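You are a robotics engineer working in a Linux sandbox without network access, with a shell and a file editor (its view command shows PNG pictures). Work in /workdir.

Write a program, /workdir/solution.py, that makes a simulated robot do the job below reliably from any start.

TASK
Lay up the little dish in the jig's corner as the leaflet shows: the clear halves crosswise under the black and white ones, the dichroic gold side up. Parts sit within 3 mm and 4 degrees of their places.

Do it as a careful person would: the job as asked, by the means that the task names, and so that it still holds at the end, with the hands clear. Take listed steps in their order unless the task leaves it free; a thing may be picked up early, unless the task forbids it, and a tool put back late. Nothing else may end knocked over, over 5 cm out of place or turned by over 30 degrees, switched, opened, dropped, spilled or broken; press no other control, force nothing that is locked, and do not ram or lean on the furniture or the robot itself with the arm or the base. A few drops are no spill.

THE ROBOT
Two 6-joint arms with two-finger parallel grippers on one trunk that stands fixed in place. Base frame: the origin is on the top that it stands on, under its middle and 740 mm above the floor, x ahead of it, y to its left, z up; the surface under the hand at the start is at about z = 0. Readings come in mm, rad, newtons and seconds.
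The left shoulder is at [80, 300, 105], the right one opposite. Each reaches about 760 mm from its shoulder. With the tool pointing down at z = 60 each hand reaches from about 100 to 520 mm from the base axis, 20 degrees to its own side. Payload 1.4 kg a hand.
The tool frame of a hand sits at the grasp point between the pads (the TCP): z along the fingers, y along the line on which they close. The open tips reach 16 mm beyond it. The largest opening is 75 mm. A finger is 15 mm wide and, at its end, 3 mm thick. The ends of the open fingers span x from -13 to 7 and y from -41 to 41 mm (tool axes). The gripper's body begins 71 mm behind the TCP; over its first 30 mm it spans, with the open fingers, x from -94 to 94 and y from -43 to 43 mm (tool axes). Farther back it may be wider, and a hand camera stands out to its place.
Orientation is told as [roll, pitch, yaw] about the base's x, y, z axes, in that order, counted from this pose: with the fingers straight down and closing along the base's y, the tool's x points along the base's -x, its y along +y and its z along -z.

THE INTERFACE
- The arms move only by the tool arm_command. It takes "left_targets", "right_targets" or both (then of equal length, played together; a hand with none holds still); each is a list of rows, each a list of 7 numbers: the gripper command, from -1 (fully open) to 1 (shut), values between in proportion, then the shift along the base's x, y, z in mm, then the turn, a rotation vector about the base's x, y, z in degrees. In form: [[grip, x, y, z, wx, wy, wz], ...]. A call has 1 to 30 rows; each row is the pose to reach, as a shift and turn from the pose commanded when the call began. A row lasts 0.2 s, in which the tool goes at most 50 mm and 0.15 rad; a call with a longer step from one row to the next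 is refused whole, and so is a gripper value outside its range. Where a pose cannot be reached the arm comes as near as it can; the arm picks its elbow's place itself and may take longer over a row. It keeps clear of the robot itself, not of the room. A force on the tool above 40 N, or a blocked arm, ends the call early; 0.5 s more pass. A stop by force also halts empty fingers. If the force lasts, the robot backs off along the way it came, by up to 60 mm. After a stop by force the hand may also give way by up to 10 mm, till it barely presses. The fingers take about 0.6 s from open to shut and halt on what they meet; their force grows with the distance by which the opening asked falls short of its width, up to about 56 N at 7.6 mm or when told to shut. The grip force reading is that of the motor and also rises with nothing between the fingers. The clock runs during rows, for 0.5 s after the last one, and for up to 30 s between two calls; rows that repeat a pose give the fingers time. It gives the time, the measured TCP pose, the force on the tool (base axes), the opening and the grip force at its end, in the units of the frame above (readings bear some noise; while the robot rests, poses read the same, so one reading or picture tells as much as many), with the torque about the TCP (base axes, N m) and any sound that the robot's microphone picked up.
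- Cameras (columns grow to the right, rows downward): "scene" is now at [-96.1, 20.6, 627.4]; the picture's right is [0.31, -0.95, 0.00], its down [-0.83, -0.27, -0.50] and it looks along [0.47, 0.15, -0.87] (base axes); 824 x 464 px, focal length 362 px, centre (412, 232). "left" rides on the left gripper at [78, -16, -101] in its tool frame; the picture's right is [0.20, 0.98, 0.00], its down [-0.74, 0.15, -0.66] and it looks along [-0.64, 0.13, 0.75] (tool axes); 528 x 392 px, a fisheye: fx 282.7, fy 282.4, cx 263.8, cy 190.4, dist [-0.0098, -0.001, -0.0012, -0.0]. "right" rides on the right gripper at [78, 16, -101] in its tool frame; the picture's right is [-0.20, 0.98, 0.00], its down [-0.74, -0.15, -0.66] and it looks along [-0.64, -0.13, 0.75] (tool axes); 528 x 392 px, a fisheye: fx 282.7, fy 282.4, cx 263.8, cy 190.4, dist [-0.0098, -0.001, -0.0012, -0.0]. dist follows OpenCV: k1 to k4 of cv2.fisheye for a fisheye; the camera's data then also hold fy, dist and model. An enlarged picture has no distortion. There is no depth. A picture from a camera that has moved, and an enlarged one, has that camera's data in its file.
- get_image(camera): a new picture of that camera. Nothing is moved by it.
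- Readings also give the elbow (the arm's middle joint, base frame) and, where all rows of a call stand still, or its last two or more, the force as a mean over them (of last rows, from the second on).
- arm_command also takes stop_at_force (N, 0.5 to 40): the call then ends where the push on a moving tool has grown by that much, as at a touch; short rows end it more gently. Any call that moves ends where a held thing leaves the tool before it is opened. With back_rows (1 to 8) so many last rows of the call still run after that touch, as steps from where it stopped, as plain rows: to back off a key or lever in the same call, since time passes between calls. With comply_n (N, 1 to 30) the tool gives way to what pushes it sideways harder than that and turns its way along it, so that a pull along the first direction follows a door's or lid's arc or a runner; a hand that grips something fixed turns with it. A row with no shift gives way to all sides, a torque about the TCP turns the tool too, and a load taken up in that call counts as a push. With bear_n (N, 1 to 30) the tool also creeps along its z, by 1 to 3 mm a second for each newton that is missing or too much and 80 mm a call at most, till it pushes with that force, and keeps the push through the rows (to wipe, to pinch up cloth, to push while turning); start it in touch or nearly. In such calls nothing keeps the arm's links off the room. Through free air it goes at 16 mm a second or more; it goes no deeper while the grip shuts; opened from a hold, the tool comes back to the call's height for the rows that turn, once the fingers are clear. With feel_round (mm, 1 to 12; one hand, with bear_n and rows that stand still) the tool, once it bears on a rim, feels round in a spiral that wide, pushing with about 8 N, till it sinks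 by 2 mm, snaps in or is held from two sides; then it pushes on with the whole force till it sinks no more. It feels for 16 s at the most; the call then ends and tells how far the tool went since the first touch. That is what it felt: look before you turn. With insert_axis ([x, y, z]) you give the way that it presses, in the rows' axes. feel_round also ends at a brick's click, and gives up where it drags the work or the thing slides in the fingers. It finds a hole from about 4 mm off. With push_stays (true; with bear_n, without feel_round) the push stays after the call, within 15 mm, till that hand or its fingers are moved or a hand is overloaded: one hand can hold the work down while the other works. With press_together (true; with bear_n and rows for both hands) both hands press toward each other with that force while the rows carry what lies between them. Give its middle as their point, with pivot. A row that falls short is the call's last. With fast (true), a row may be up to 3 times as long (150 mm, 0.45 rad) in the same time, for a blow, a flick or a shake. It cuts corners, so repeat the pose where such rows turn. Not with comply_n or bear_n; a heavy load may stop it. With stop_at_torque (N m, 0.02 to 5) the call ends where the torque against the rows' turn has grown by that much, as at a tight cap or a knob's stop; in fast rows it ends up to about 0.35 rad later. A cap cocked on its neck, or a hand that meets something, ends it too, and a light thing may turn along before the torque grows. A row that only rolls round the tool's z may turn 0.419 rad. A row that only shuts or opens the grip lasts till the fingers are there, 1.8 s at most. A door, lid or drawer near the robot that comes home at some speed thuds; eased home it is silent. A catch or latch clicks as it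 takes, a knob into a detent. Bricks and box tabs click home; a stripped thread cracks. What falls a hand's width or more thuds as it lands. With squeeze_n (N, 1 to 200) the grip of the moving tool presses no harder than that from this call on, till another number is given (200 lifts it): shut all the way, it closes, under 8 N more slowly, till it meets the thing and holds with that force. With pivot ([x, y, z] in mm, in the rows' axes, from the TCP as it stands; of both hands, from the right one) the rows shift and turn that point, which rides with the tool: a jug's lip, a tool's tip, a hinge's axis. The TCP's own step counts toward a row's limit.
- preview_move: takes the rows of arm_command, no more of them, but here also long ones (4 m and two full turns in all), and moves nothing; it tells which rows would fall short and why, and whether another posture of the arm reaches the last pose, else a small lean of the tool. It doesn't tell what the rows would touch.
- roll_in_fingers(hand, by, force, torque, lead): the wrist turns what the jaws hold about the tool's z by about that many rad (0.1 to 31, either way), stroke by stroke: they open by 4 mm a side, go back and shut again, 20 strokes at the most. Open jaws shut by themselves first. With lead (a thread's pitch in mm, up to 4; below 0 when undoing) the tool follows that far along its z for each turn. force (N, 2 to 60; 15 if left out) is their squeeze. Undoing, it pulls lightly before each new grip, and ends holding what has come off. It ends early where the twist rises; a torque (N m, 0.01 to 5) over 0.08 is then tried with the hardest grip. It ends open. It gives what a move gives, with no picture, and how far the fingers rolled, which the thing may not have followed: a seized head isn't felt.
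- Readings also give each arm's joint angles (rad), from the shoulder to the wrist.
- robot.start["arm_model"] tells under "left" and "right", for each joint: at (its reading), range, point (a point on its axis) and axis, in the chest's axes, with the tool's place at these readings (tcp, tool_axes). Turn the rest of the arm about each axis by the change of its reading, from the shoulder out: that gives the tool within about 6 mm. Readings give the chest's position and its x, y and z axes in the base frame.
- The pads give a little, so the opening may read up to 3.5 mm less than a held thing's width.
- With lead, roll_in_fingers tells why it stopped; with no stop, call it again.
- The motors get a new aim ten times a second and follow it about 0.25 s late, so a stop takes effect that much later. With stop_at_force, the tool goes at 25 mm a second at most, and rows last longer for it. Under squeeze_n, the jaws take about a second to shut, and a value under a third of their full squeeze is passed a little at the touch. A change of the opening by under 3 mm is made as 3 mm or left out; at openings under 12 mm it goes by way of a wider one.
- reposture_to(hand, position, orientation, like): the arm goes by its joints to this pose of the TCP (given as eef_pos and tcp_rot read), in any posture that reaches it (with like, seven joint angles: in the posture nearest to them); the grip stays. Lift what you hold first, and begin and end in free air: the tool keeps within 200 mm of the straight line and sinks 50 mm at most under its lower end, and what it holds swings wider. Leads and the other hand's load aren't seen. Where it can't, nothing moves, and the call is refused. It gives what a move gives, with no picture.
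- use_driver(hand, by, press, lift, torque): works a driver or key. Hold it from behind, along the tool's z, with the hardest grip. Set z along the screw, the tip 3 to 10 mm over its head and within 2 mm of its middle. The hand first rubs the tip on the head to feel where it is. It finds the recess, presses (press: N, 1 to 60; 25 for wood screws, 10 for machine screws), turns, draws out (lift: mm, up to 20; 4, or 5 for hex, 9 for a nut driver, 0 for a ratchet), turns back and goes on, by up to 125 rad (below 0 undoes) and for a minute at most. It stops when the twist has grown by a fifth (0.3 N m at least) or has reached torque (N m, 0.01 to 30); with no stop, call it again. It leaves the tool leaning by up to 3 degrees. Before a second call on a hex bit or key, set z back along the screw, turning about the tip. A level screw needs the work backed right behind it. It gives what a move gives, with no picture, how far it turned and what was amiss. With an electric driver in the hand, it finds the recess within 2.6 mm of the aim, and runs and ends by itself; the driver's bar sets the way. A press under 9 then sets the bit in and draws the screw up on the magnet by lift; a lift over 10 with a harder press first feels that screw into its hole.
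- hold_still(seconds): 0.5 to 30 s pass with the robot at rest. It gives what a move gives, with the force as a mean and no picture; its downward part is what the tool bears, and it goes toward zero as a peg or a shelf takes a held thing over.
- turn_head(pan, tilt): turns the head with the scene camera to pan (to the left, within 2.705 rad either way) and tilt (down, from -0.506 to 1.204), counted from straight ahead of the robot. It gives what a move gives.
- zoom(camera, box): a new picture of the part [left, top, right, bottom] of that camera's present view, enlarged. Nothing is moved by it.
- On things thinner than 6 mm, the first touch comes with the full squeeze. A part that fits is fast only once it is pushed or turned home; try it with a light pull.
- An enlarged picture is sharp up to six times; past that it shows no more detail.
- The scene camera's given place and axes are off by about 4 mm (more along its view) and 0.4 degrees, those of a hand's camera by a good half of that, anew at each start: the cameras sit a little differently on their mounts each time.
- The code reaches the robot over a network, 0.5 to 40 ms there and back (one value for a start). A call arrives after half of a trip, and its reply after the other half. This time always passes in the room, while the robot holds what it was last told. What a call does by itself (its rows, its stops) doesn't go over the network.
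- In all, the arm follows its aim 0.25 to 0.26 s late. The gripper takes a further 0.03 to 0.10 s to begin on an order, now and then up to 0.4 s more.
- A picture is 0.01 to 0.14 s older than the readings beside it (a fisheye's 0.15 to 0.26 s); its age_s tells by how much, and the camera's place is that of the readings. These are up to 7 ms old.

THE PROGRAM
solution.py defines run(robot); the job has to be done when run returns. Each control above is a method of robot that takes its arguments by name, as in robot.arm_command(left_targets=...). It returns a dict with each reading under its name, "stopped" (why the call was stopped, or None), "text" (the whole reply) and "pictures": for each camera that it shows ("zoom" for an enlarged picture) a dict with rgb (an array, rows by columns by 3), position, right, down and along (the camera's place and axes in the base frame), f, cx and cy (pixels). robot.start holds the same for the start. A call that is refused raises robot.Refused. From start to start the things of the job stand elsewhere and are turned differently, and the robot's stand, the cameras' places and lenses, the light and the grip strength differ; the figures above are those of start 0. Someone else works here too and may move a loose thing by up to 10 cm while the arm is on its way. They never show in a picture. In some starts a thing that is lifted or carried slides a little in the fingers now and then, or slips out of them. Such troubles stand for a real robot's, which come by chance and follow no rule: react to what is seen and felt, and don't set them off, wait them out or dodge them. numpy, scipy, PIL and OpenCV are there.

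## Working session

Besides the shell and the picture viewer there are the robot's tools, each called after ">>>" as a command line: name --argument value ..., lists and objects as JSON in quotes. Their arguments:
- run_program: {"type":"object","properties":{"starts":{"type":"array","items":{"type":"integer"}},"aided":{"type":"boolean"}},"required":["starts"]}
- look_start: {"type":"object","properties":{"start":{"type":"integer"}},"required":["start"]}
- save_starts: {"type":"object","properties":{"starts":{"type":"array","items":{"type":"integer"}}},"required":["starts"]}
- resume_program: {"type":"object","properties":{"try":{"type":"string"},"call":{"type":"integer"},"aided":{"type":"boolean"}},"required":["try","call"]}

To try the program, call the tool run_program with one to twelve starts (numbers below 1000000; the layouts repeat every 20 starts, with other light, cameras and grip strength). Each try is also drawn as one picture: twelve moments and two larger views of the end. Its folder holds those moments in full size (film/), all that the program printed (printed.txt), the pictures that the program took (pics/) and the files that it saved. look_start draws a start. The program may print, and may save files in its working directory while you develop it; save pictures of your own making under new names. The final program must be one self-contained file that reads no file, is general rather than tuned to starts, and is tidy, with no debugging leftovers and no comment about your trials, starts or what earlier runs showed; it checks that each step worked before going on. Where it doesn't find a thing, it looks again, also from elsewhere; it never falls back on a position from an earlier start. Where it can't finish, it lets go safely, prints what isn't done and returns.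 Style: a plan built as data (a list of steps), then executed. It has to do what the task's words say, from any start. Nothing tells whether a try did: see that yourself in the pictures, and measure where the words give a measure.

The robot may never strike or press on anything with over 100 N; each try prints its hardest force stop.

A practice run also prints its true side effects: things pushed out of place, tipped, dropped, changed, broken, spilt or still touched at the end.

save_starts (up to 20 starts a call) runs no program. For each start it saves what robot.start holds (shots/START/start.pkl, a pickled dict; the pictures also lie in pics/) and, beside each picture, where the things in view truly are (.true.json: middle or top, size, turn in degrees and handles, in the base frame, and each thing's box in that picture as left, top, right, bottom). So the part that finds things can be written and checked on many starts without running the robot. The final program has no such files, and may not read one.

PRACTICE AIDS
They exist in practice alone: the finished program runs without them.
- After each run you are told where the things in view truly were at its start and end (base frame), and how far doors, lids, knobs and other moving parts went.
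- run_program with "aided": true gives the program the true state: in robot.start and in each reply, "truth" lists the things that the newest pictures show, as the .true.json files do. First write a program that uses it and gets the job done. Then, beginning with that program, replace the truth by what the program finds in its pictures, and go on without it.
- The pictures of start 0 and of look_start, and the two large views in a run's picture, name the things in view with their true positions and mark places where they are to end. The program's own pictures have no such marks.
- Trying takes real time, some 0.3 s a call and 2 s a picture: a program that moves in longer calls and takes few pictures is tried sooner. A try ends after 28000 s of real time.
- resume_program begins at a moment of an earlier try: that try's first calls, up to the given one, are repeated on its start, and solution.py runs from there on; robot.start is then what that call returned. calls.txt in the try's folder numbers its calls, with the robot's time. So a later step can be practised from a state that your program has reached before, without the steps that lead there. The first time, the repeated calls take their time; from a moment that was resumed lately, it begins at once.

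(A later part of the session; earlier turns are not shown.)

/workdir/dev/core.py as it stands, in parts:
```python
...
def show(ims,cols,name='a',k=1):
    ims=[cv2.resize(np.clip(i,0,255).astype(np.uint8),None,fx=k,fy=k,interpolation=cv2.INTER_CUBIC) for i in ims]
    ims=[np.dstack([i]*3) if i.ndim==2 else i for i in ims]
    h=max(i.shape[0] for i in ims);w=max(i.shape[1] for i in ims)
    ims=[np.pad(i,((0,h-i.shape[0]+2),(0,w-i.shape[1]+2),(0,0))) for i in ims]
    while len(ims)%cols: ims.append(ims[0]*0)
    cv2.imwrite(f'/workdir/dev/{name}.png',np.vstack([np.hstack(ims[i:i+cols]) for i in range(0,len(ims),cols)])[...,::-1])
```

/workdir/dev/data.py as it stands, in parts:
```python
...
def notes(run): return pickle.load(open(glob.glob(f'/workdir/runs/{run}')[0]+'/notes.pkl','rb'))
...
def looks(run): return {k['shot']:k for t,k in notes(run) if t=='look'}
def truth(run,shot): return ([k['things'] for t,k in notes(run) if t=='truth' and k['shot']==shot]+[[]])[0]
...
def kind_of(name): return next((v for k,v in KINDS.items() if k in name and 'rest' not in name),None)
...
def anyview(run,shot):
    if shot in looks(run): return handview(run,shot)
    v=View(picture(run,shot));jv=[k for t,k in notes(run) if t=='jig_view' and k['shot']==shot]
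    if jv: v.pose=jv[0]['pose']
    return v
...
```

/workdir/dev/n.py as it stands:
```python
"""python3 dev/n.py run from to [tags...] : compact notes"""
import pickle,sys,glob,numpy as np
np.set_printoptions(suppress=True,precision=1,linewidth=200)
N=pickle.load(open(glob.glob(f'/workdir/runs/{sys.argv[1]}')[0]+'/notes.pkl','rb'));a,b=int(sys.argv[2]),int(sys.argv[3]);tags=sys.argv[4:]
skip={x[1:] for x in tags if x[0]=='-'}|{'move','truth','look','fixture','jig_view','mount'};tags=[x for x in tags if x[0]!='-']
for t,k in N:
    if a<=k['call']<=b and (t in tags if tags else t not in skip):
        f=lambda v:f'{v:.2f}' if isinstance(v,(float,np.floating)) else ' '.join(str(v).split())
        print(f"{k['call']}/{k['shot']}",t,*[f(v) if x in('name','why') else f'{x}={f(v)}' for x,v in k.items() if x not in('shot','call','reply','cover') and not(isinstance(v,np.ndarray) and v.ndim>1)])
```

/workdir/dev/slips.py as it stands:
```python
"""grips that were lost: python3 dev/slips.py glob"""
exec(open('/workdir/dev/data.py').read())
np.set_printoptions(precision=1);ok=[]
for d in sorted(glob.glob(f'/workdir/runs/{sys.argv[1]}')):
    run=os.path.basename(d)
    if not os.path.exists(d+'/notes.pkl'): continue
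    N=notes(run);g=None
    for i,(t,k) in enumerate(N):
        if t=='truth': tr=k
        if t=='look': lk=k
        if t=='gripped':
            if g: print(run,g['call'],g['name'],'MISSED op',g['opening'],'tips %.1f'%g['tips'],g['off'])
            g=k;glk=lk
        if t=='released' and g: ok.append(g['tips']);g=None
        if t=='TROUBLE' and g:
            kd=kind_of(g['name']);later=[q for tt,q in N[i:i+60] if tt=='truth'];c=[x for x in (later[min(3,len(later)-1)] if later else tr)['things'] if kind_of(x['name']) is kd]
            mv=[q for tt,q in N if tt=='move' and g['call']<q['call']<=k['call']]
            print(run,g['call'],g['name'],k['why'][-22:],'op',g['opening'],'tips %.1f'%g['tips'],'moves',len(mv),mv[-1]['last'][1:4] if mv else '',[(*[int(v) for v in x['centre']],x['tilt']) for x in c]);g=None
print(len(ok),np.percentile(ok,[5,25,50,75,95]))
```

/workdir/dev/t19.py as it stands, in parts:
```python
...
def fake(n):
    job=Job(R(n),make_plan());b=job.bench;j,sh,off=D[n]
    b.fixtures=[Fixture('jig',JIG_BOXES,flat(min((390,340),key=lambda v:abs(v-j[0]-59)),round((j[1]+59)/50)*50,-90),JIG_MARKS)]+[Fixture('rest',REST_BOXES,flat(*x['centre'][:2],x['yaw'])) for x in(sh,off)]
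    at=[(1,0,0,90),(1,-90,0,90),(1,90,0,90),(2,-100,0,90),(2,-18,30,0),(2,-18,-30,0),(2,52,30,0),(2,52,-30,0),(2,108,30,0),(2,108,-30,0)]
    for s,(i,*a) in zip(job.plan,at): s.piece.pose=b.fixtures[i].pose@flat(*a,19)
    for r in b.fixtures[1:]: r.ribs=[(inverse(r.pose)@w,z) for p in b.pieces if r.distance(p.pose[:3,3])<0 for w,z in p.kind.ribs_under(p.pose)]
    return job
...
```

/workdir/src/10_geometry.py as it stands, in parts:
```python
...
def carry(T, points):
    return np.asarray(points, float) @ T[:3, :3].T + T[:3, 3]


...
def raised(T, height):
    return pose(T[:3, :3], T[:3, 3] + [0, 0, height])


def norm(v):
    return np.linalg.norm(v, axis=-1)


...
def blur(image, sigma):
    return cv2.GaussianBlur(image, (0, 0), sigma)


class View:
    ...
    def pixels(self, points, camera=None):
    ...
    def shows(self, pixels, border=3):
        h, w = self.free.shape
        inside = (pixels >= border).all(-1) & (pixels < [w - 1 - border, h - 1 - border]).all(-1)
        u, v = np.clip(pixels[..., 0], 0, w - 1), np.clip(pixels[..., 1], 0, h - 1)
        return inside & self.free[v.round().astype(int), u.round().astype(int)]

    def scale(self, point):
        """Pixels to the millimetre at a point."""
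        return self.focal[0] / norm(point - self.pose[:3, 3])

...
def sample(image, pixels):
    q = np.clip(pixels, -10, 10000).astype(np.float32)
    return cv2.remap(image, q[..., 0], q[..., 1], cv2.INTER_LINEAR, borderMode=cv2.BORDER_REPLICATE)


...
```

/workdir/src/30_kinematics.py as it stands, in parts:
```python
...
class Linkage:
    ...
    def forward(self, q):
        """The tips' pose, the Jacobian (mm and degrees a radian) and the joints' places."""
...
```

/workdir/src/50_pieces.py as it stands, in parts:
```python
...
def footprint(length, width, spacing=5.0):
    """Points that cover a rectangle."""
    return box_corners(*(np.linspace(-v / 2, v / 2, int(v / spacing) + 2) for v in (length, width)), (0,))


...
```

```bash
cd /workdir && cat dev/x4.py; ls dev | tr '\n' ' '; ls runs/020*; cat dev/core.py; cat dev/t19.py
```

```text
def run(robot):
    rng=np.random.default_rng(1);arm=Arm(robot,'left');arm.go(pointing_down(380,300,110,0));out=[]
    while len(out)<700:
        r,b=rng.uniform(90,330) if len(out)%3 else rng.uniform(300,560),rng.uniform(-100,70)
        lean=rng.choice([0,8,-8,16,-16,30,-30,40,-40]);yaw=rng.uniform(-180,180);z=rng.choice([0,12,19,60])
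        T=flat(*arm.linkage.base[:2],b)@hand_over(flat(r,0,yaw,z),lean)
        if arm.linkage.room(T)<0.0: continue
        path=arm._line(T,60);path=path[::-max(1,-(-len(path)//28))][::-1];o=arm.pose@inverse(TIP)
        rows=[[-1.0,*map(float,gap(P@inverse(TIP),o))] for P in path]
        try: text=robot.preview_move(left_targets=rows)['text']
        except robot.Refused as e: text='REFUSED '+str(e)
        out.append((r,b,lean,yaw,z,arm.linkage.solve(T),len(rows),text,T))
    pickle.dump(out,open('reach.pkl','wb'))
    for o in out[:6]: print(o[:5],o[-2][:400])
D.npy T5.pkl VS.pkl a.png all0.png all1.png all2.png all3.png b.png core.py data.py e1.py e2.py ed.py geo.py heldz.py hook.py ident.pkl jv.py layouts.pkl lays.py lib0.py mv.py n.py p.py p1.py pushes.py reach.pkl res.py s_off.png s_sheet.png slips.py t1.py t10.py t11.py t12.py t13.py t14.py t15.py t16.py t17.py t18.py t19.py t2.py t20.py t21.py t22.py t23.py t24.py t25.py t26.py t27.py t28.py t29.py t3.py t30.py t31.py t32.py t33.py t34.py t35.py t36.py t37.py t38.py t39.py t4.py t40.py t41.py t42.py t43.py t44.py t5.py t6.py t7.py t8.py t9.py tl.py trk.py v1.py v2.py v3.py v4.py v5.py v6.py x1.py x2.py x3.py x4.py x_settle.py calls.txt
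film
film.png
notes.pkl
notes.txt
pics
printed.txt
reach.pkl
solution.py
import glob,pickle,json,sys,time
def note(*a,**k): pass
for f in sorted(glob.glob('/workdir/src/[0-7]*.py')): exec(compile(open(f).read(),f,'exec'))
np.set_printoptions(suppress=True,precision=2,linewidth=170)
def show(ims,cols,name='a',k=1):
    ims=[cv2.resize(np.clip(i,0,255).astype(np.uint8),None,fx=k,fy=k,interpolation=cv2.INTER_CUBIC) for i in ims]
    ims=[np.dstack([i]*3) if i.ndim==2 else i for i in ims]
    h=max(i.shape[0] for i in ims);w=max(i.shape[1] for i in ims)
    ims=[np.pad(i,((0,h-i.shape[0]+2),(0,w-i.shape[1]+2),(0,0))) for i in ims]
    while len(ims)%cols: ims.append(ims[0]*0)
    cv2.imwrite(f'/workdir/dev/{name}.png',np.vstack([np.hstack(ims[i:i+cols]) for i in range(0,len(ims),cols)])[...,::-1])
exec(open('/workdir/dev/core.py').read())
D=pickle.load(open('/workdir/dev/layouts.pkl','rb'))
LOG=[]
def note(tag,**k): LOG.append((tag,k))
class R:
    def __init__(s,n): s.start=pickle.load(open(f'/workdir/shots/{n}/start.pkl','rb'))
def fake(n):
    job=Job(R(n),make_plan());b=job.bench;j,sh,off=D[n]
    b.fixtures=[Fixture('jig',JIG_BOXES,flat(min((390,340),key=lambda v:abs(v-j[0]-59)),round((j[1]+59)/50)*50,-90),JIG_MARKS)]+[Fixture('rest',REST_BOXES,flat(*x['centre'][:2],x['yaw'])) for x in(sh,off)]
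    at=[(1,0,0,90),(1,-90,0,90),(1,90,0,90),(2,-100,0,90),(2,-18,30,0),(2,-18,-30,0),(2,52,30,0),(2,52,-30,0),(2,108,30,0),(2,108,-30,0)]
    for s,(i,*a) in zip(job.plan,at): s.piece.pose=b.fixtures[i].pose@flat(*a,19)
    for r in b.fixtures[1:]: r.ribs=[(inverse(r.pose)@w,z) for p in b.pieces if r.distance(p.pose[:3,3])<0 for w,z in p.kind.ribs_under(p.pose)]
    return job
if __name__=='__main__':
  for n in range(20):
    job=fake(n);w=job.worker;out=[];t0=time.time()
    for s in job.plan:
        g=w.plan_carry(s.piece,s.piece.pose,job.landing(s));k=LOG[-1][1] if g else None
        o=(g.arm.side[0].upper()+''.join(f'{a[0]}{k[a]:g}' for a in('shift','angle','lean') if k[a])+('g' if k['gap']<8 else '')) if g else '--'
        if not g:
            job.bench.spots_on_table=lambda k:np.zeros((0,3));t1=time.time();g=w.plan_aside(s.piece,job.landing(s))
            o+=(f'[{g.arm.side[0]}{carry(inverse(job.bench.fixtures[2].pose),g.target[:3,3])[:2].round()}{LOG[-1][1]["side"][0]}l{LOG[-1][1]["lean"]}]' if g else 'NONE')+f'{time.time()-t1:.0f}s'
        s.piece.pose=job.landing(s)
        if s.kind.is_half:
            for ax in(0,1):
                p=w.plan_push(s.piece,job.bench.jig.pose[:3,:3]@OUTWARD[ax]);o+=('x' if p is None else p[0].side[0]+(f'{tilt_of(p[1]):.0f}' if tilt_of(p[1])>1 else ''))
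        s.piece.pose=job.bench.jig.pose@PLAY@flat(*s.place);out.append(o)
    print(n,job.bench.jig.pose[:2,3],*out,f'{time.time()-t0:.0f}s')
```

```bash
cd /workdir && cat dev/t44.py; cat > dev/t45.py <<'E'
exec(open('/workdir/dev/t19.py').read().split("if __name__")[0])
out=pickle.load(open('dev/reach.pkl','rb'));arm=fake(2).bench.arms[0];L=arm.linkage
rows=[]
for r,b,lean,yaw,z,q,n,text,T in out:
    if 'REFUSED' in text: continue
    ok='every row is in reach' in text
    last=(f'row {n}' in text or f'{n} ' in text)
    P=L.forward(q)[2];cam=(T@arm.mount)[:3,3]
    rows.append((ok,norm((cam-L.base)[:2]),norm((P[3]-L.base)[:2]),norm((P[4]-L.base)[:2]),q[2],r,lean,z,b))
rows=np.array(rows,float);ok=rows[:,0]>0
print(len(rows),ok.mean())
for c,w in ((0,0),(120,140),(130,150),(140,150),(140,170),(160,170)):
    keep=(rows[:,1]>c)&(rows[:,2]>w);print(c,w,'kept',keep.sum(),'bad kept',(keep&~ok).sum(),'good lost',(~keep&ok).sum())
keep=(rows[:,1]>130)&(rows[:,2]>150);print(rows[keep&~ok].round(1)[:25])
E
python3 dev/t45.py
```

```text
exec(open('/workdir/dev/data.py').read())
O=pickle.load(open('/workdir/runs/020_start2/reach.pkl','rb'));st=pickle.load(open('/workdir/shots/2/start.pkl','rb'));L=Linkage(st,'left')
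mount=inverse(L.tip)@View(st['pictures']['left']).pose;print(L.points,L.home)
R=[]
for r,b,lean,yaw,z,q,n,text,T in O:
    if b<-68 or 'joint' in text: continue
    bad=text!='every row is in reach';P=L.forward(q)[2];h=lambda p:norm((p-L.base)[...,:2]).min()
    R.append((bad,r,h((T@mount)[:3,3]),h(carry(T,PALM)),h(P[3]),h(P[4]),h(P[5]),lean,yaw,z,*q))
R=np.array(R);np.set_printoptions(precision=2);bad=R[:,0]>0;print(len(R),bad.sum())
names='r cam palm p3 p4 p5'.split()
for i,n in enumerate(names): print(n,'bad max',np.sort(R[bad,i+1])[-6:],'good min',np.sort(R[~bad,i+1])[:6])
print('elbow bad',np.sort(R[bad,12])[:10],'good',np.sort(R[~bad,12])[-10:])
best=[]
import itertools
for a,b,c in itertools.product(range(60,150,5),range(0,150,5),range(60,200,5)):
    ok=(R[:,2]>a)&(R[:,3]>b)&(R[:,4]>c);best.append(((ok&bad).sum()*10+(~ok&~bad).sum(),(ok&bad).sum(),(~ok&~bad).sum(),a,b,c))
print(sorted(best)[:5])
a,b,c=sorted(best)[0][3:];ok=(R[:,2]>a)&(R[:,3]>b)&(R[:,4]>c);print(R[ok&bad][:,1:])
for e in (2.2,2.25,2.3,2.35,2.4):
  for a in (80,90,100,110):
    ok=(R[:,2]>a)&(R[:,12]<e);print(e,a,(ok&bad).sum(),(~ok&~bad).sum(),end=' | ')
  print()Traceback (most recent call last):
  File "/workdir/dev/t45.py", line 4, in <module>
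    for r,b,lean,yaw,z,q,n,text,T in out:
        ^^^^^^^^^^^^^^^^^^^^^^^^^
ValueError: too many values to unpack (expected 9)
```

```bash
cd /workdir && python3 dev/t44.py | tail -22
```

```text
[[ 60.1 300.   64.1]
 [ 80.1 299.8 105. ]
 [195.1 299.  342.7]
 [447.2 297.1 352. ]
 [485.  296.8 277.2]
 [444.7 297.  242.8]] [0.01 0.45 1.32 1.39 1.57 0.01]
543 59
r bad max [169.14 170.56 180.42 180.5  205.26 206.02] good min [ 91.84  93.81 106.11 106.47 110.16 112.33]
cam bad max [168.86 178.52 187.51 187.68 198.56 204.52] good min [79.37 81.09 86.96 88.06 88.26 90.94]
palm bad max [123.   124.15 124.7  127.82 134.53 148.22] good min [44.77 45.71 48.49 48.68 56.67 57.35]
p3 bad max [184.22 189.51 192.21 239.24 244.2  299.78] good min [ 71.46  86.78 101.66 103.62 106.17 106.92]
p4 bad max [213.26 218.36 226.79 239.36 252.6  282.78] good min [135.09 150.52 155.3  155.52 159.05 165.79]
p5 bad max [175.43 178.42 188.32 192.41 203.87 229.9 ] good min [110.66 111.1  121.49 126.52 128.83 132.57]
elbow bad [2.2  2.39 2.41 2.44 2.45 2.46 2.46 2.46 2.46 2.46] good [2.69 2.7  2.71 2.71 2.72 2.73 2.74 2.76 2.79 2.82]
[(np.int64(50), np.int64(1), np.int64(40), 120, 60, 140), (np.int64(51), np.int64(1), np.int64(41), 120, 70, 135), (np.int64(52), np.int64(1), np.int64(42), 120, 65, 140), (np.int64(52), np.int64(3), np.int64(22), 80, 70, 135), (np.int64(52), np.int64(3), np.int64(22), 85, 70, 135)]
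[[153.36 136.4  102.66 244.2  252.6  203.87 -30.   -81.07   0.     1.81   0.11   2.39   1.03   1.93  -0.7 ]]
2.2 80 0 164 | 2.2 90 0 165 | 2.2 100 0 165 | 2.2 110 0 165 | 
2.25 80 1 146 | 2.25 90 1 147 | 2.25 100 1 148 | 2.25 110 1 148 | 
2.3 80 1 124 | 2.3 90 1 125 | 2.3 100 1 127 | 2.3 110 1 128 | 
2.35 80 1 100 | 2.35 90 1 102 | 2.35 100 1 105 | 2.35 110 1 106 | 
2.4 80 2 80 | 2.4 90 2 83 | 2.4 100 2 87 | 2.4 110 2 89 | 
```

```bash
cd /workdir && cat > dev/t46.py <<'E'
exec(open('/workdir/dev/data.py').read())
for d in sorted(glob.glob('/workdir/runs/*/notes.pkl')):
    run=d.split('/')[-2];last={}
    for t,k in pickle.load(open(d,'rb')):
        if t=='truth':
            for x in k['things']:
                kd=kind_of(x['name'])
                if kd and not kd.is_half and x.get('tilt',0)>50:
                    last.setdefault((x['name'],round(x['tilt'],-1),*np.round(x['centre'],-1)),[]).append(k['shot'])
    for a,s in last.items(): print(run,a[0],a[1],np.array(a[2:]),'shots',s[0],s[-1],len(s))
E
python3 dev/t46.py | head -30; python3 dev/slips.py '01[4-9]_*' | head -50
```

```text
011_start26 little dichroic square 180 [270. -10.  10.] shots 80 90 29
011_start34 little dichroic square 180 [240.  40.  10.] shots 58 71 30
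018_start110 turquoise frit pebble 100 [ 180. -220.   20.] shots 137 137 1
018_start110 turquoise frit pebble 90 [ 180. -220.   20.] shots 137 164 83
018_start110 turquoise frit pebble 90 [ 180. -220.   50.] shots 164 164 1
018_start110 turquoise frit pebble 90 [230.   0.  50.] shots 164 165 2
018_start110 turquoise frit pebble 90 [230.  10.  40.] shots 165 166 2
018_start110 turquoise frit pebble 90 [230.   0.  30.] shots 166 167 2
018_start110 turquoise frit pebble 90 [230.   0.  20.] shots 167 174 25
018_start110 turquoise frit pebble 90 [230.  10.  20.] shots 174 174 1
018_start110 turquoise frit pebble 90 [220.  10.  20.] shots 174 174 1
018_start110 turquoise frit pebble 140 [220.  10.  20.] shots 174 174 1
018_start110 turquoise frit pebble 180 [220.  20.  20.] shots 174 251 81
019_start122 little dichroic square 180 [ 300. -120.    0.] shots 119 284 344
015_start23 28 clear half ped out of the fingers op 49.2 tips -0.8 moves 2 [  37.1 -313.7   -0.8] [(299, 592, 21, 0), (338, 322, 16, 3)]
016_start47 216 black half g is under the fingers op 49.5 tips 0.1 moves 10 [ 0.9  0.4 10.6] [(331, -183, 17, 0)]
016_start47 403 white half e white half has moved op 0.0 tips 3.0 moves 3 [ 3.1 -2.   5.2] [(339, -240, 17, 0)]
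016_start47 506 broad bar MISSED op 15.9 tips -1.0 [-0.2  0.   0.9]
016_start47 515 broad bar MISSED op 15.6 tips 0.7 [-0.6 -0.2 -0.8]
016_start47 561 broad bar ped out of the fingers op 11.1 tips 1.5 moves 1 [-0.3 -0.1 28.9] [(375, -178, 20, 0)]
016_start47 588 broad bar ped out of the fingers op 11.1 tips 1.8 moves 1 [ 0.6  0.2 29.3] [(374, -178, 20, 0)]
016_start47 626 broad bar MISSED op 0.3 tips 2.3 [ 0.5 -0.5 -1. ]
016_start47 789 square MISSED op 13.2 tips 3.1 [-0.4  0.8 -1.8]
017_start46 318 oblong MISSED op 0.0 tips 1.2 [ 0.2 -0.1 -1.3]
017_start47 456 broad bar ped out of the fingers op 11.1 tips 0.9 moves 1 [-0.  0. 29.] [(325, -524, 21, 0)]
017_start47 549 oblong ped out of the fingers op 20.4 tips 1.5 moves 1 [-0.3  0.4 27.8] [(305, -591, 21, 0)]
018_start104 29 clear half ped out of the fingers op 49.4 tips -1.8 moves 2 [  89.  -291.6   -1.9] [(286, 474, 21, 0), (339, 164, 19, 0)]
018_start104 111 clear half ped out of the fingers op 49.3 tips -3.0 moves 2 [  21.3 -377.    -2.4] [(297, 245, 17, 17), (365, 100, 14, 0)]
018_start108 248 broad bar g is under the fingers op 10.9 tips 0.4 moves 14 [0.1 0.1 3.6] [(377, 77, 20, 0)]
018_start108 356 square ped out of the fingers op 13.3 tips -2.8 moves 10 [0.8 0.8 4.3] [(324, 76, 20, 0)]
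018_start108 428 pebble MISSED op 0.0 tips 5.0 [-0.3 -2.  -5.8]
018_start109 140 black half ped out of the fingers op 49.3 tips -0.7 moves 1 [ 0.  -0.  30.4] [(338, 243, 21, 0)]
018_start110 232 white half ped out of the fingers op 49.1 tips -0.0 moves 1 [-0.   0.  30.1] [(231, 3, 21, 0)]
018_start110 256 white half MISSED op 14.8 tips 0.4 [-0.9  1.5 -1.2]
018_start110 435 pebble ble isn't where it was op 0.0 tips 4.1 moves 3 [-0.6  0.6 -0.5] [(177, -219, 20, 90), (116, -176, 23, 0)]
018_start110 553 pebble the pebble has moved op 7.8 tips 0.0 moves 3 [ 2.5 -2.   3.8] [(216, 16, 16, 180), (365, 174, 22, 0)]
018_start113 242 broad bar ped out of the fingers op 11.0 tips -0.3 moves 1 [-0.2  0.2 29.1] [(349, -452, 21, 0)]
018_start114 85 clear half ped out of the fingers op 49.4 tips -1.4 moves 2 [ -59.9 -341.8   -2.9] [(272, 121, 19, 0), (315, 50, 14, 0)]
018_start114 223 white half ped out of the fingers op 49.0 tips -1.9 moves 2 [ 90.  202.6  -3.1] [(234, -104, 2, 0)]
018_start114 390 white half MISSED op 0.0 tips 0.0 [ 0.1  1.6 -2.8]
018_start119 224 white half MISSED op 0.0 tips 0.6 [ 0.2  0.6 -1.4]
019_start110 338 oblong MISSED op 0.0 tips 2.2 [-1.4  0.9 -3.7]
019_start114 95 clear half ped out of the fingers op 49.8 tips -2.1 moves 2 [ -59.5 -341.8   -3.4] [(265, 103, 19, 0), (314, 50, 14, 0)]
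019_start122 373 square ped out of the fingers op 13.3 tips -2.3 moves 2 [ 90.7 221.9 -14.5] [(302, -122, 2, 180)]
019_start138 31 clear half ped out of the fingers op 49.1 tips -1.1 moves 2 [  49.7 -262.5    2. ] [(257, 379, 21, 0), (306, 226, 24, 0)]
019_start140 143 black half ped out of the fingers op 49.3 tips -3.0 moves 2 [ -14.9 -163.3   -2.3] [(339, 305, 2, 0)]
019_start29 103 clear half ped out of the fingers op 49.3 tips -1.6 moves 2 [  68.3 -348.9    7.2] [(253, 304, 18, 14), (365, 50, 14, 0)]
019_start29 193 black half MISSED op 12.5 tips 1.4 [-1.1 -1.2 -3. ]
019_start34 211 white half ped out of the fingers op 49.2 tips -2.5 moves 3 [ -0.9   2.3 -21.2] [(286, 14, 17, 0)]
019_start37 358 oblong MISSED op 0.1 tips 0.1 [-0.6  1.1 -2.1]
283 [-3.8 -2.7 -1.8 -0.9  0.6]
```

```bash
cd /workdir && cat dev/v2.py; python3 dev/n.py 019_start122 360 385 | cut -c1-200; ls runs/019_start122/film; grep -n "get_image\|zoom" runs/019_start122/calls.txt | sed -n 1,3p | cut -c1-200; sed -n 370,378p runs/019_start122/calls.txt | cut -c1-200
```

```text
"""shows shots: python3 dev/v2.py run shot..."""
exec(open('/workdir/dev/data.py').read())
show([label(picture(sys.argv[1],int(s))['rgb'].astype(float),s) for s in sys.argv[2:]],3)
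360/115 hidden side=left share=[0. 0. 0.]
360/115 hidden side=right share=[0. 0. 0.]
363/116 confirm slim bar pro=1.00 contra=0.00 d=[ 0.1 -0.1 0. -0. 0. 0.1]
363/116 confirm oblong pro=1.00 contra=0.00 d=[ 0.2 1. 0. 0. -0. 0.8]
363/116 confirm broad bar pro=1.00 contra=0.00 d=[-0.1 -0.2 0. 0. -0. -0.1]
363/116 confirm white half pro=0.98 contra=0.02 d=[ 0. -0. 0. -0. 0. 0.]
363/116 confirm black half pro=1.00 contra=0.00 d=[ 0.2 -0. 0. -0. 0. -0. ]
363/116 state errors=[('cle', 0.0, 0.0, 0.0), ('cle', 0.0, 0.0, 0.0), ('bla', 0.0, 0.5, -0.1), ('whi', 0.2, 0.0, -0.0), ('bro', -1.3, -0.4, -0.1), ('sli', -0.3, 0.4, -0.5), ('obl', -0.7, -0.7, 0.6)]
363/116 grasp square side=right shift=0 angle=0 gap=8.00 lean=0 risk=0 foot=-1.60 at=[ 207.1 -310.2 19. ] to=[319.2 25.4 18. ]
366/117 confirm square pro=1.00 contra=0.00 d=[1.4 3.3 0. 0. 0. 0.5]
369/118 confirm square pro=1.00 contra=0.00 d=[-0.1 -0.2 -0. 0. 0. 0.4]
369/118 steer k=1.00 off=[-0.6 0.5 -1.1 0.2 -0.2 -0.5] strain=0.32
371/119 steer k=1.00 off=[ 0.8 -0. -0.1 0.1 0.2 -0. ] strain=0.02
373/119 gripped square opening=13.30 off=[ 0.9 -0. 0.7] tips=-2.27
375/119 TROUBLE the square slipped out of the fingers
376/119 released square at=[ 129.9 -102.8 52. ] tips=49.60
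383/123 hidden side=left share=[0. 0. 0.]
383/123 hidden side=right share=[0. 0. 0.]
384/124 hidden side=left share=[0. 0. 0.]
384/124 hidden side=right share=[0. 8.2 0. ]
385/125 search square radius=125 pro=0.29 contra=0.00 at=[348.3 18.7 21. ] yaw=6.32 tilt=0.00
385/125 hidden side=left share=[0. 0. 0.]
385/125 hidden side=right share=[0. 0. 0.]
00_0s.png
01_35s.png
02_84s.png
03_120s.png
04_172s.png
05_241s.png
06_374s.png
07_519s.png
08_625s.png
09_702s.png
10_866s.png
11_977s.png
2:2 2.6 s get_image
4:4 5.4 s get_image
5:5 5.4 s get_image
370 513.7 s arm_command
371 513.7 s get_image
372 516.1 s arm_command
373 517.2 s arm_command
374 518.6 s arm_command
375 524.6 s arm_command
376 526.0 s arm_command
377 527.3 s arm_command
378 528.4 s arm_command
```

View /workdir/runs/019_start122/film.png

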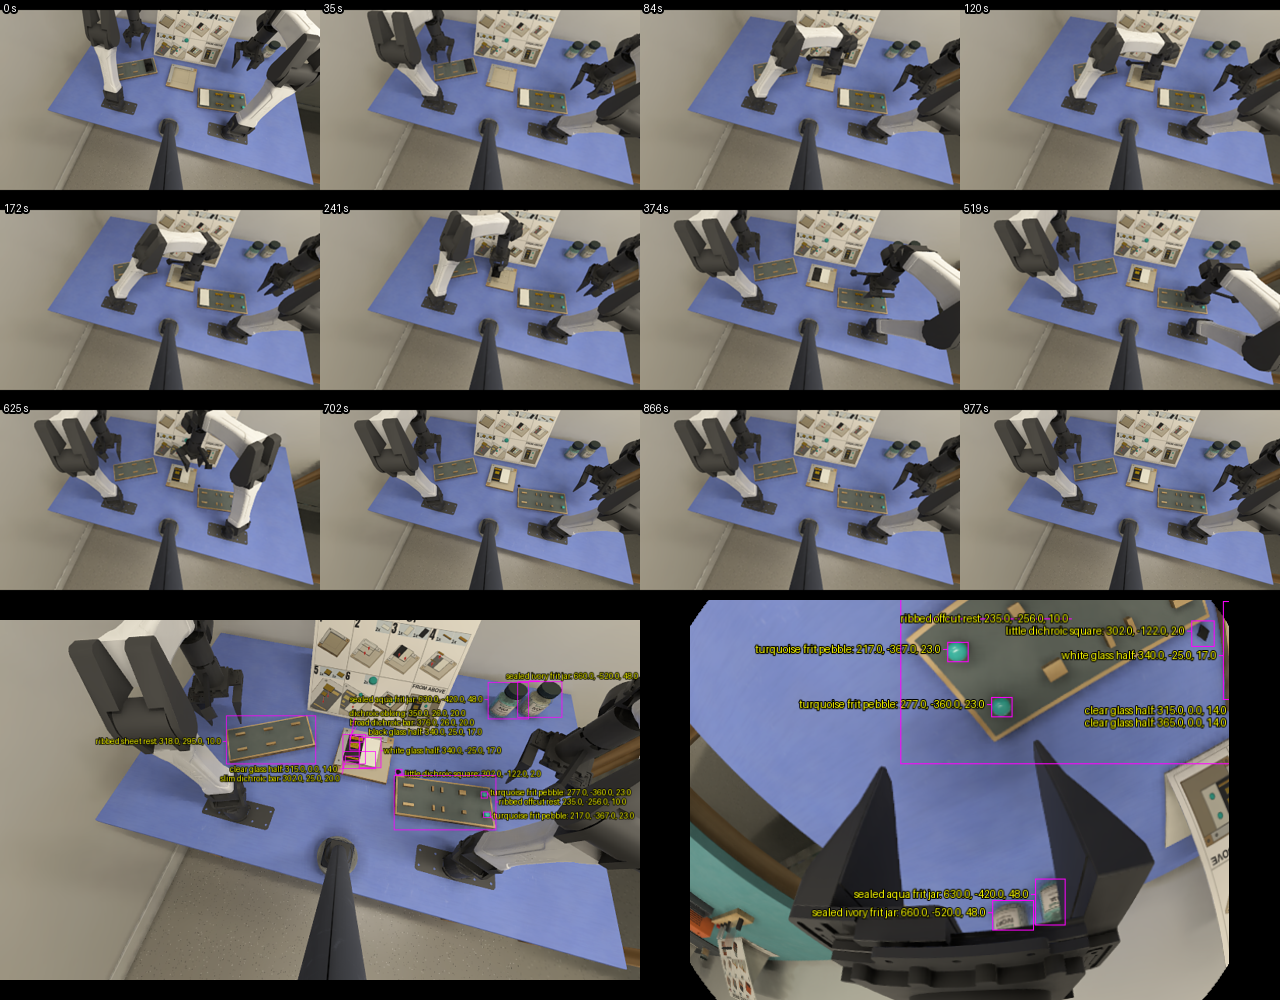

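```bash
cd /workdir && cat > dev/v7.py <<'E'
exec(open('/workdir/dev/data.py').read())
ims=[]
for f,box in (('runs/019_start122/film/07_519s.png',(480,120,780,340)),('runs/019_start122/film/04_172s.png',(330,60,630,280)),('runs/019_start122/film/06_374s.png',(480,100,780,320)),('runs/019_start122/film/08_625s.png',(400,0,700,220))):
    im=cv2.imread(f)[...,::-1];ims.append(255*(im[box[1]:box[3],box[0]:box[2]]/255.)**.6)
show(ims,2,k=2)
E
python3 dev/v7.py
```

```text
(no output)
```

View /workdir/dev/a.png

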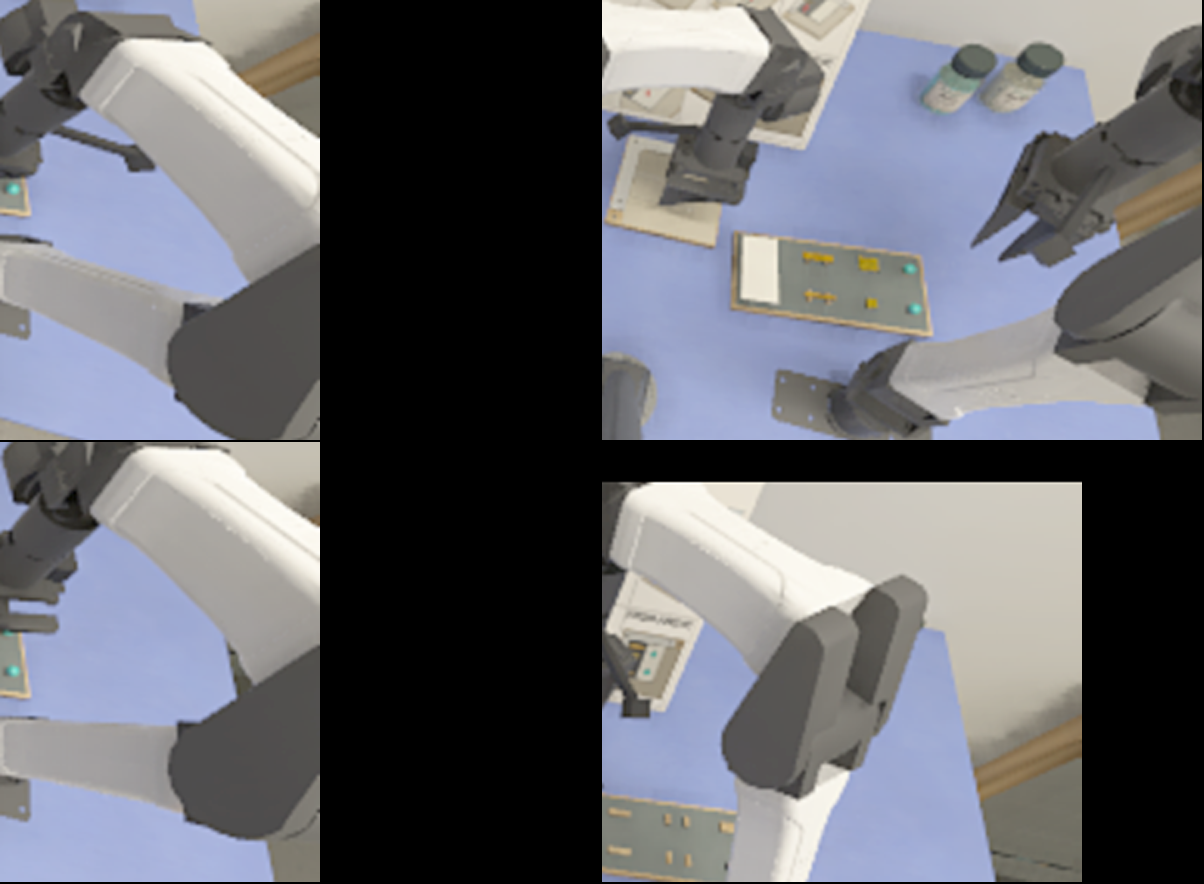

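```bash
cd /workdir && cat > dev/v8.py <<'E'
exec(open('/workdir/dev/data.py').read())
run='018_start110';ims=[]
for shot in list(range(130,252)):
    T=[x for x in truth(run,shot) if 'pebble' in x['name']]
    try: v=anyview(run,shot)
    except Exception: continue
    for x in T:
        c=np.array(x['centre'],float);s=v.scale(c)
        if s<1.5: continue
        px=v.pixels(c);h=int(19*s)
        if not v.shows(px,int(h*.6)): continue
        im=cv2.getRectSubPix(v.rgb,(2*h,2*h),tuple(map(float,px)));im=cv2.resize(im,(120,120),interpolation=cv2.INTER_CUBIC)
        im=np.clip(im,0,255).astype(np.uint8).copy();cv2.putText(im,f"{shot} {'H' if v.fisheye is None else 'h'} {x['tilt']:.0f}",(2,12),0,.45,(255,255,0),1);ims.append((x['tilt'],v.fisheye is None,im))
sel=[]
for t in (0,90,180):
    for head in (True,False):
        g=[im for a,b,im in ims if abs(a-t)<20 and b==head];g=g[::max(1,len(g)//9)][:9];sel+=g+[np.zeros((120,120,3))]*(9-len(g))
show(sel,9)
E
python3 dev/v8.py
```

```text
(no output)
```

View /workdir/dev/a.png

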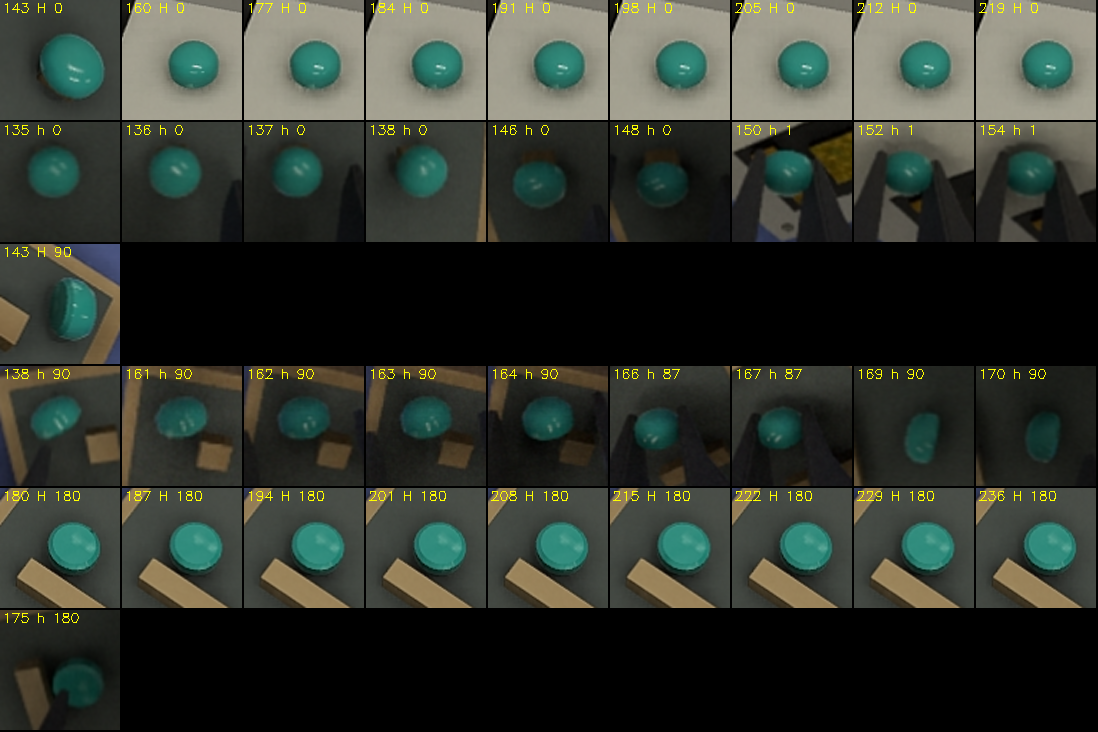

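```bash
cd /workdir && cat > dev/t47.py <<'E'
exec(open('/workdir/dev/data.py').read())
R={}
for d in sorted(glob.glob('/workdir/runs/01[6-9]*/notes.pkl')):
    run=d.split('/')[-2];L=looks(run);seen=set()
    for t,k in notes(run):
        if t=='confirm' and k['name']=='pebble' and k['pro']>.7 and k['shot'] not in L or t=='search' and k['name']=='pebble' and k['pro']>.7 and k['shot'] not in L:
            key=tuple((k['pose'][:2,3]/8).round())
            if key in seen: continue
            seen.add(key)
            v=anyview(run,k['shot']);T=k['pose']
            tr=[x for x in truth(run,k['shot']) if 'pebble' in x['name'] and norm(np.array(x['centre'][:2])-T[:2,3])<15]
            px=v.pixels(carry(raised(T,4),footprint(9,9,.4)));s=v.scale(T[:3,3])
            r=sample(blur(v.rgb[...,0],0.25*s),px[None])[0];g=np.median(sample(v.rgb[...,1],px[None]))
            R.setdefault(run,[]).append(((r.max()-np.median(r))/g,tr[0]['tilt'] if tr else -1,s))
allv=np.array([x for v in R.values() for x in v])
print(len(allv),np.percentile(allv[allv[:,1]<20,0],[0,1,5,25,50,95]));print(allv[allv[:,1]>20])
print(sorted((round(min(x[0] for x in v if x[1]<20),2),run) for run,v in R.items())[:8])
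E
python3 dev/t47.py
```

```text
101 [0.44 0.45 0.54 0.64 0.69 0.88]
[[  0.72  90.     1.79]
 [  0.24 180.     2.23]
 [  0.24 180.     2.23]]
[(np.float32(0.44), '018_start111'), (np.float32(0.45), '018_start108'), (np.float32(0.48), '018_start101'), (np.float32(0.53), '019_start34'), (np.float32(0.54), '017_start46'), (np.float32(0.55), '019_start138'), (np.float32(0.57), '016_start46'), (np.float32(0.58), '016_start47')]
```

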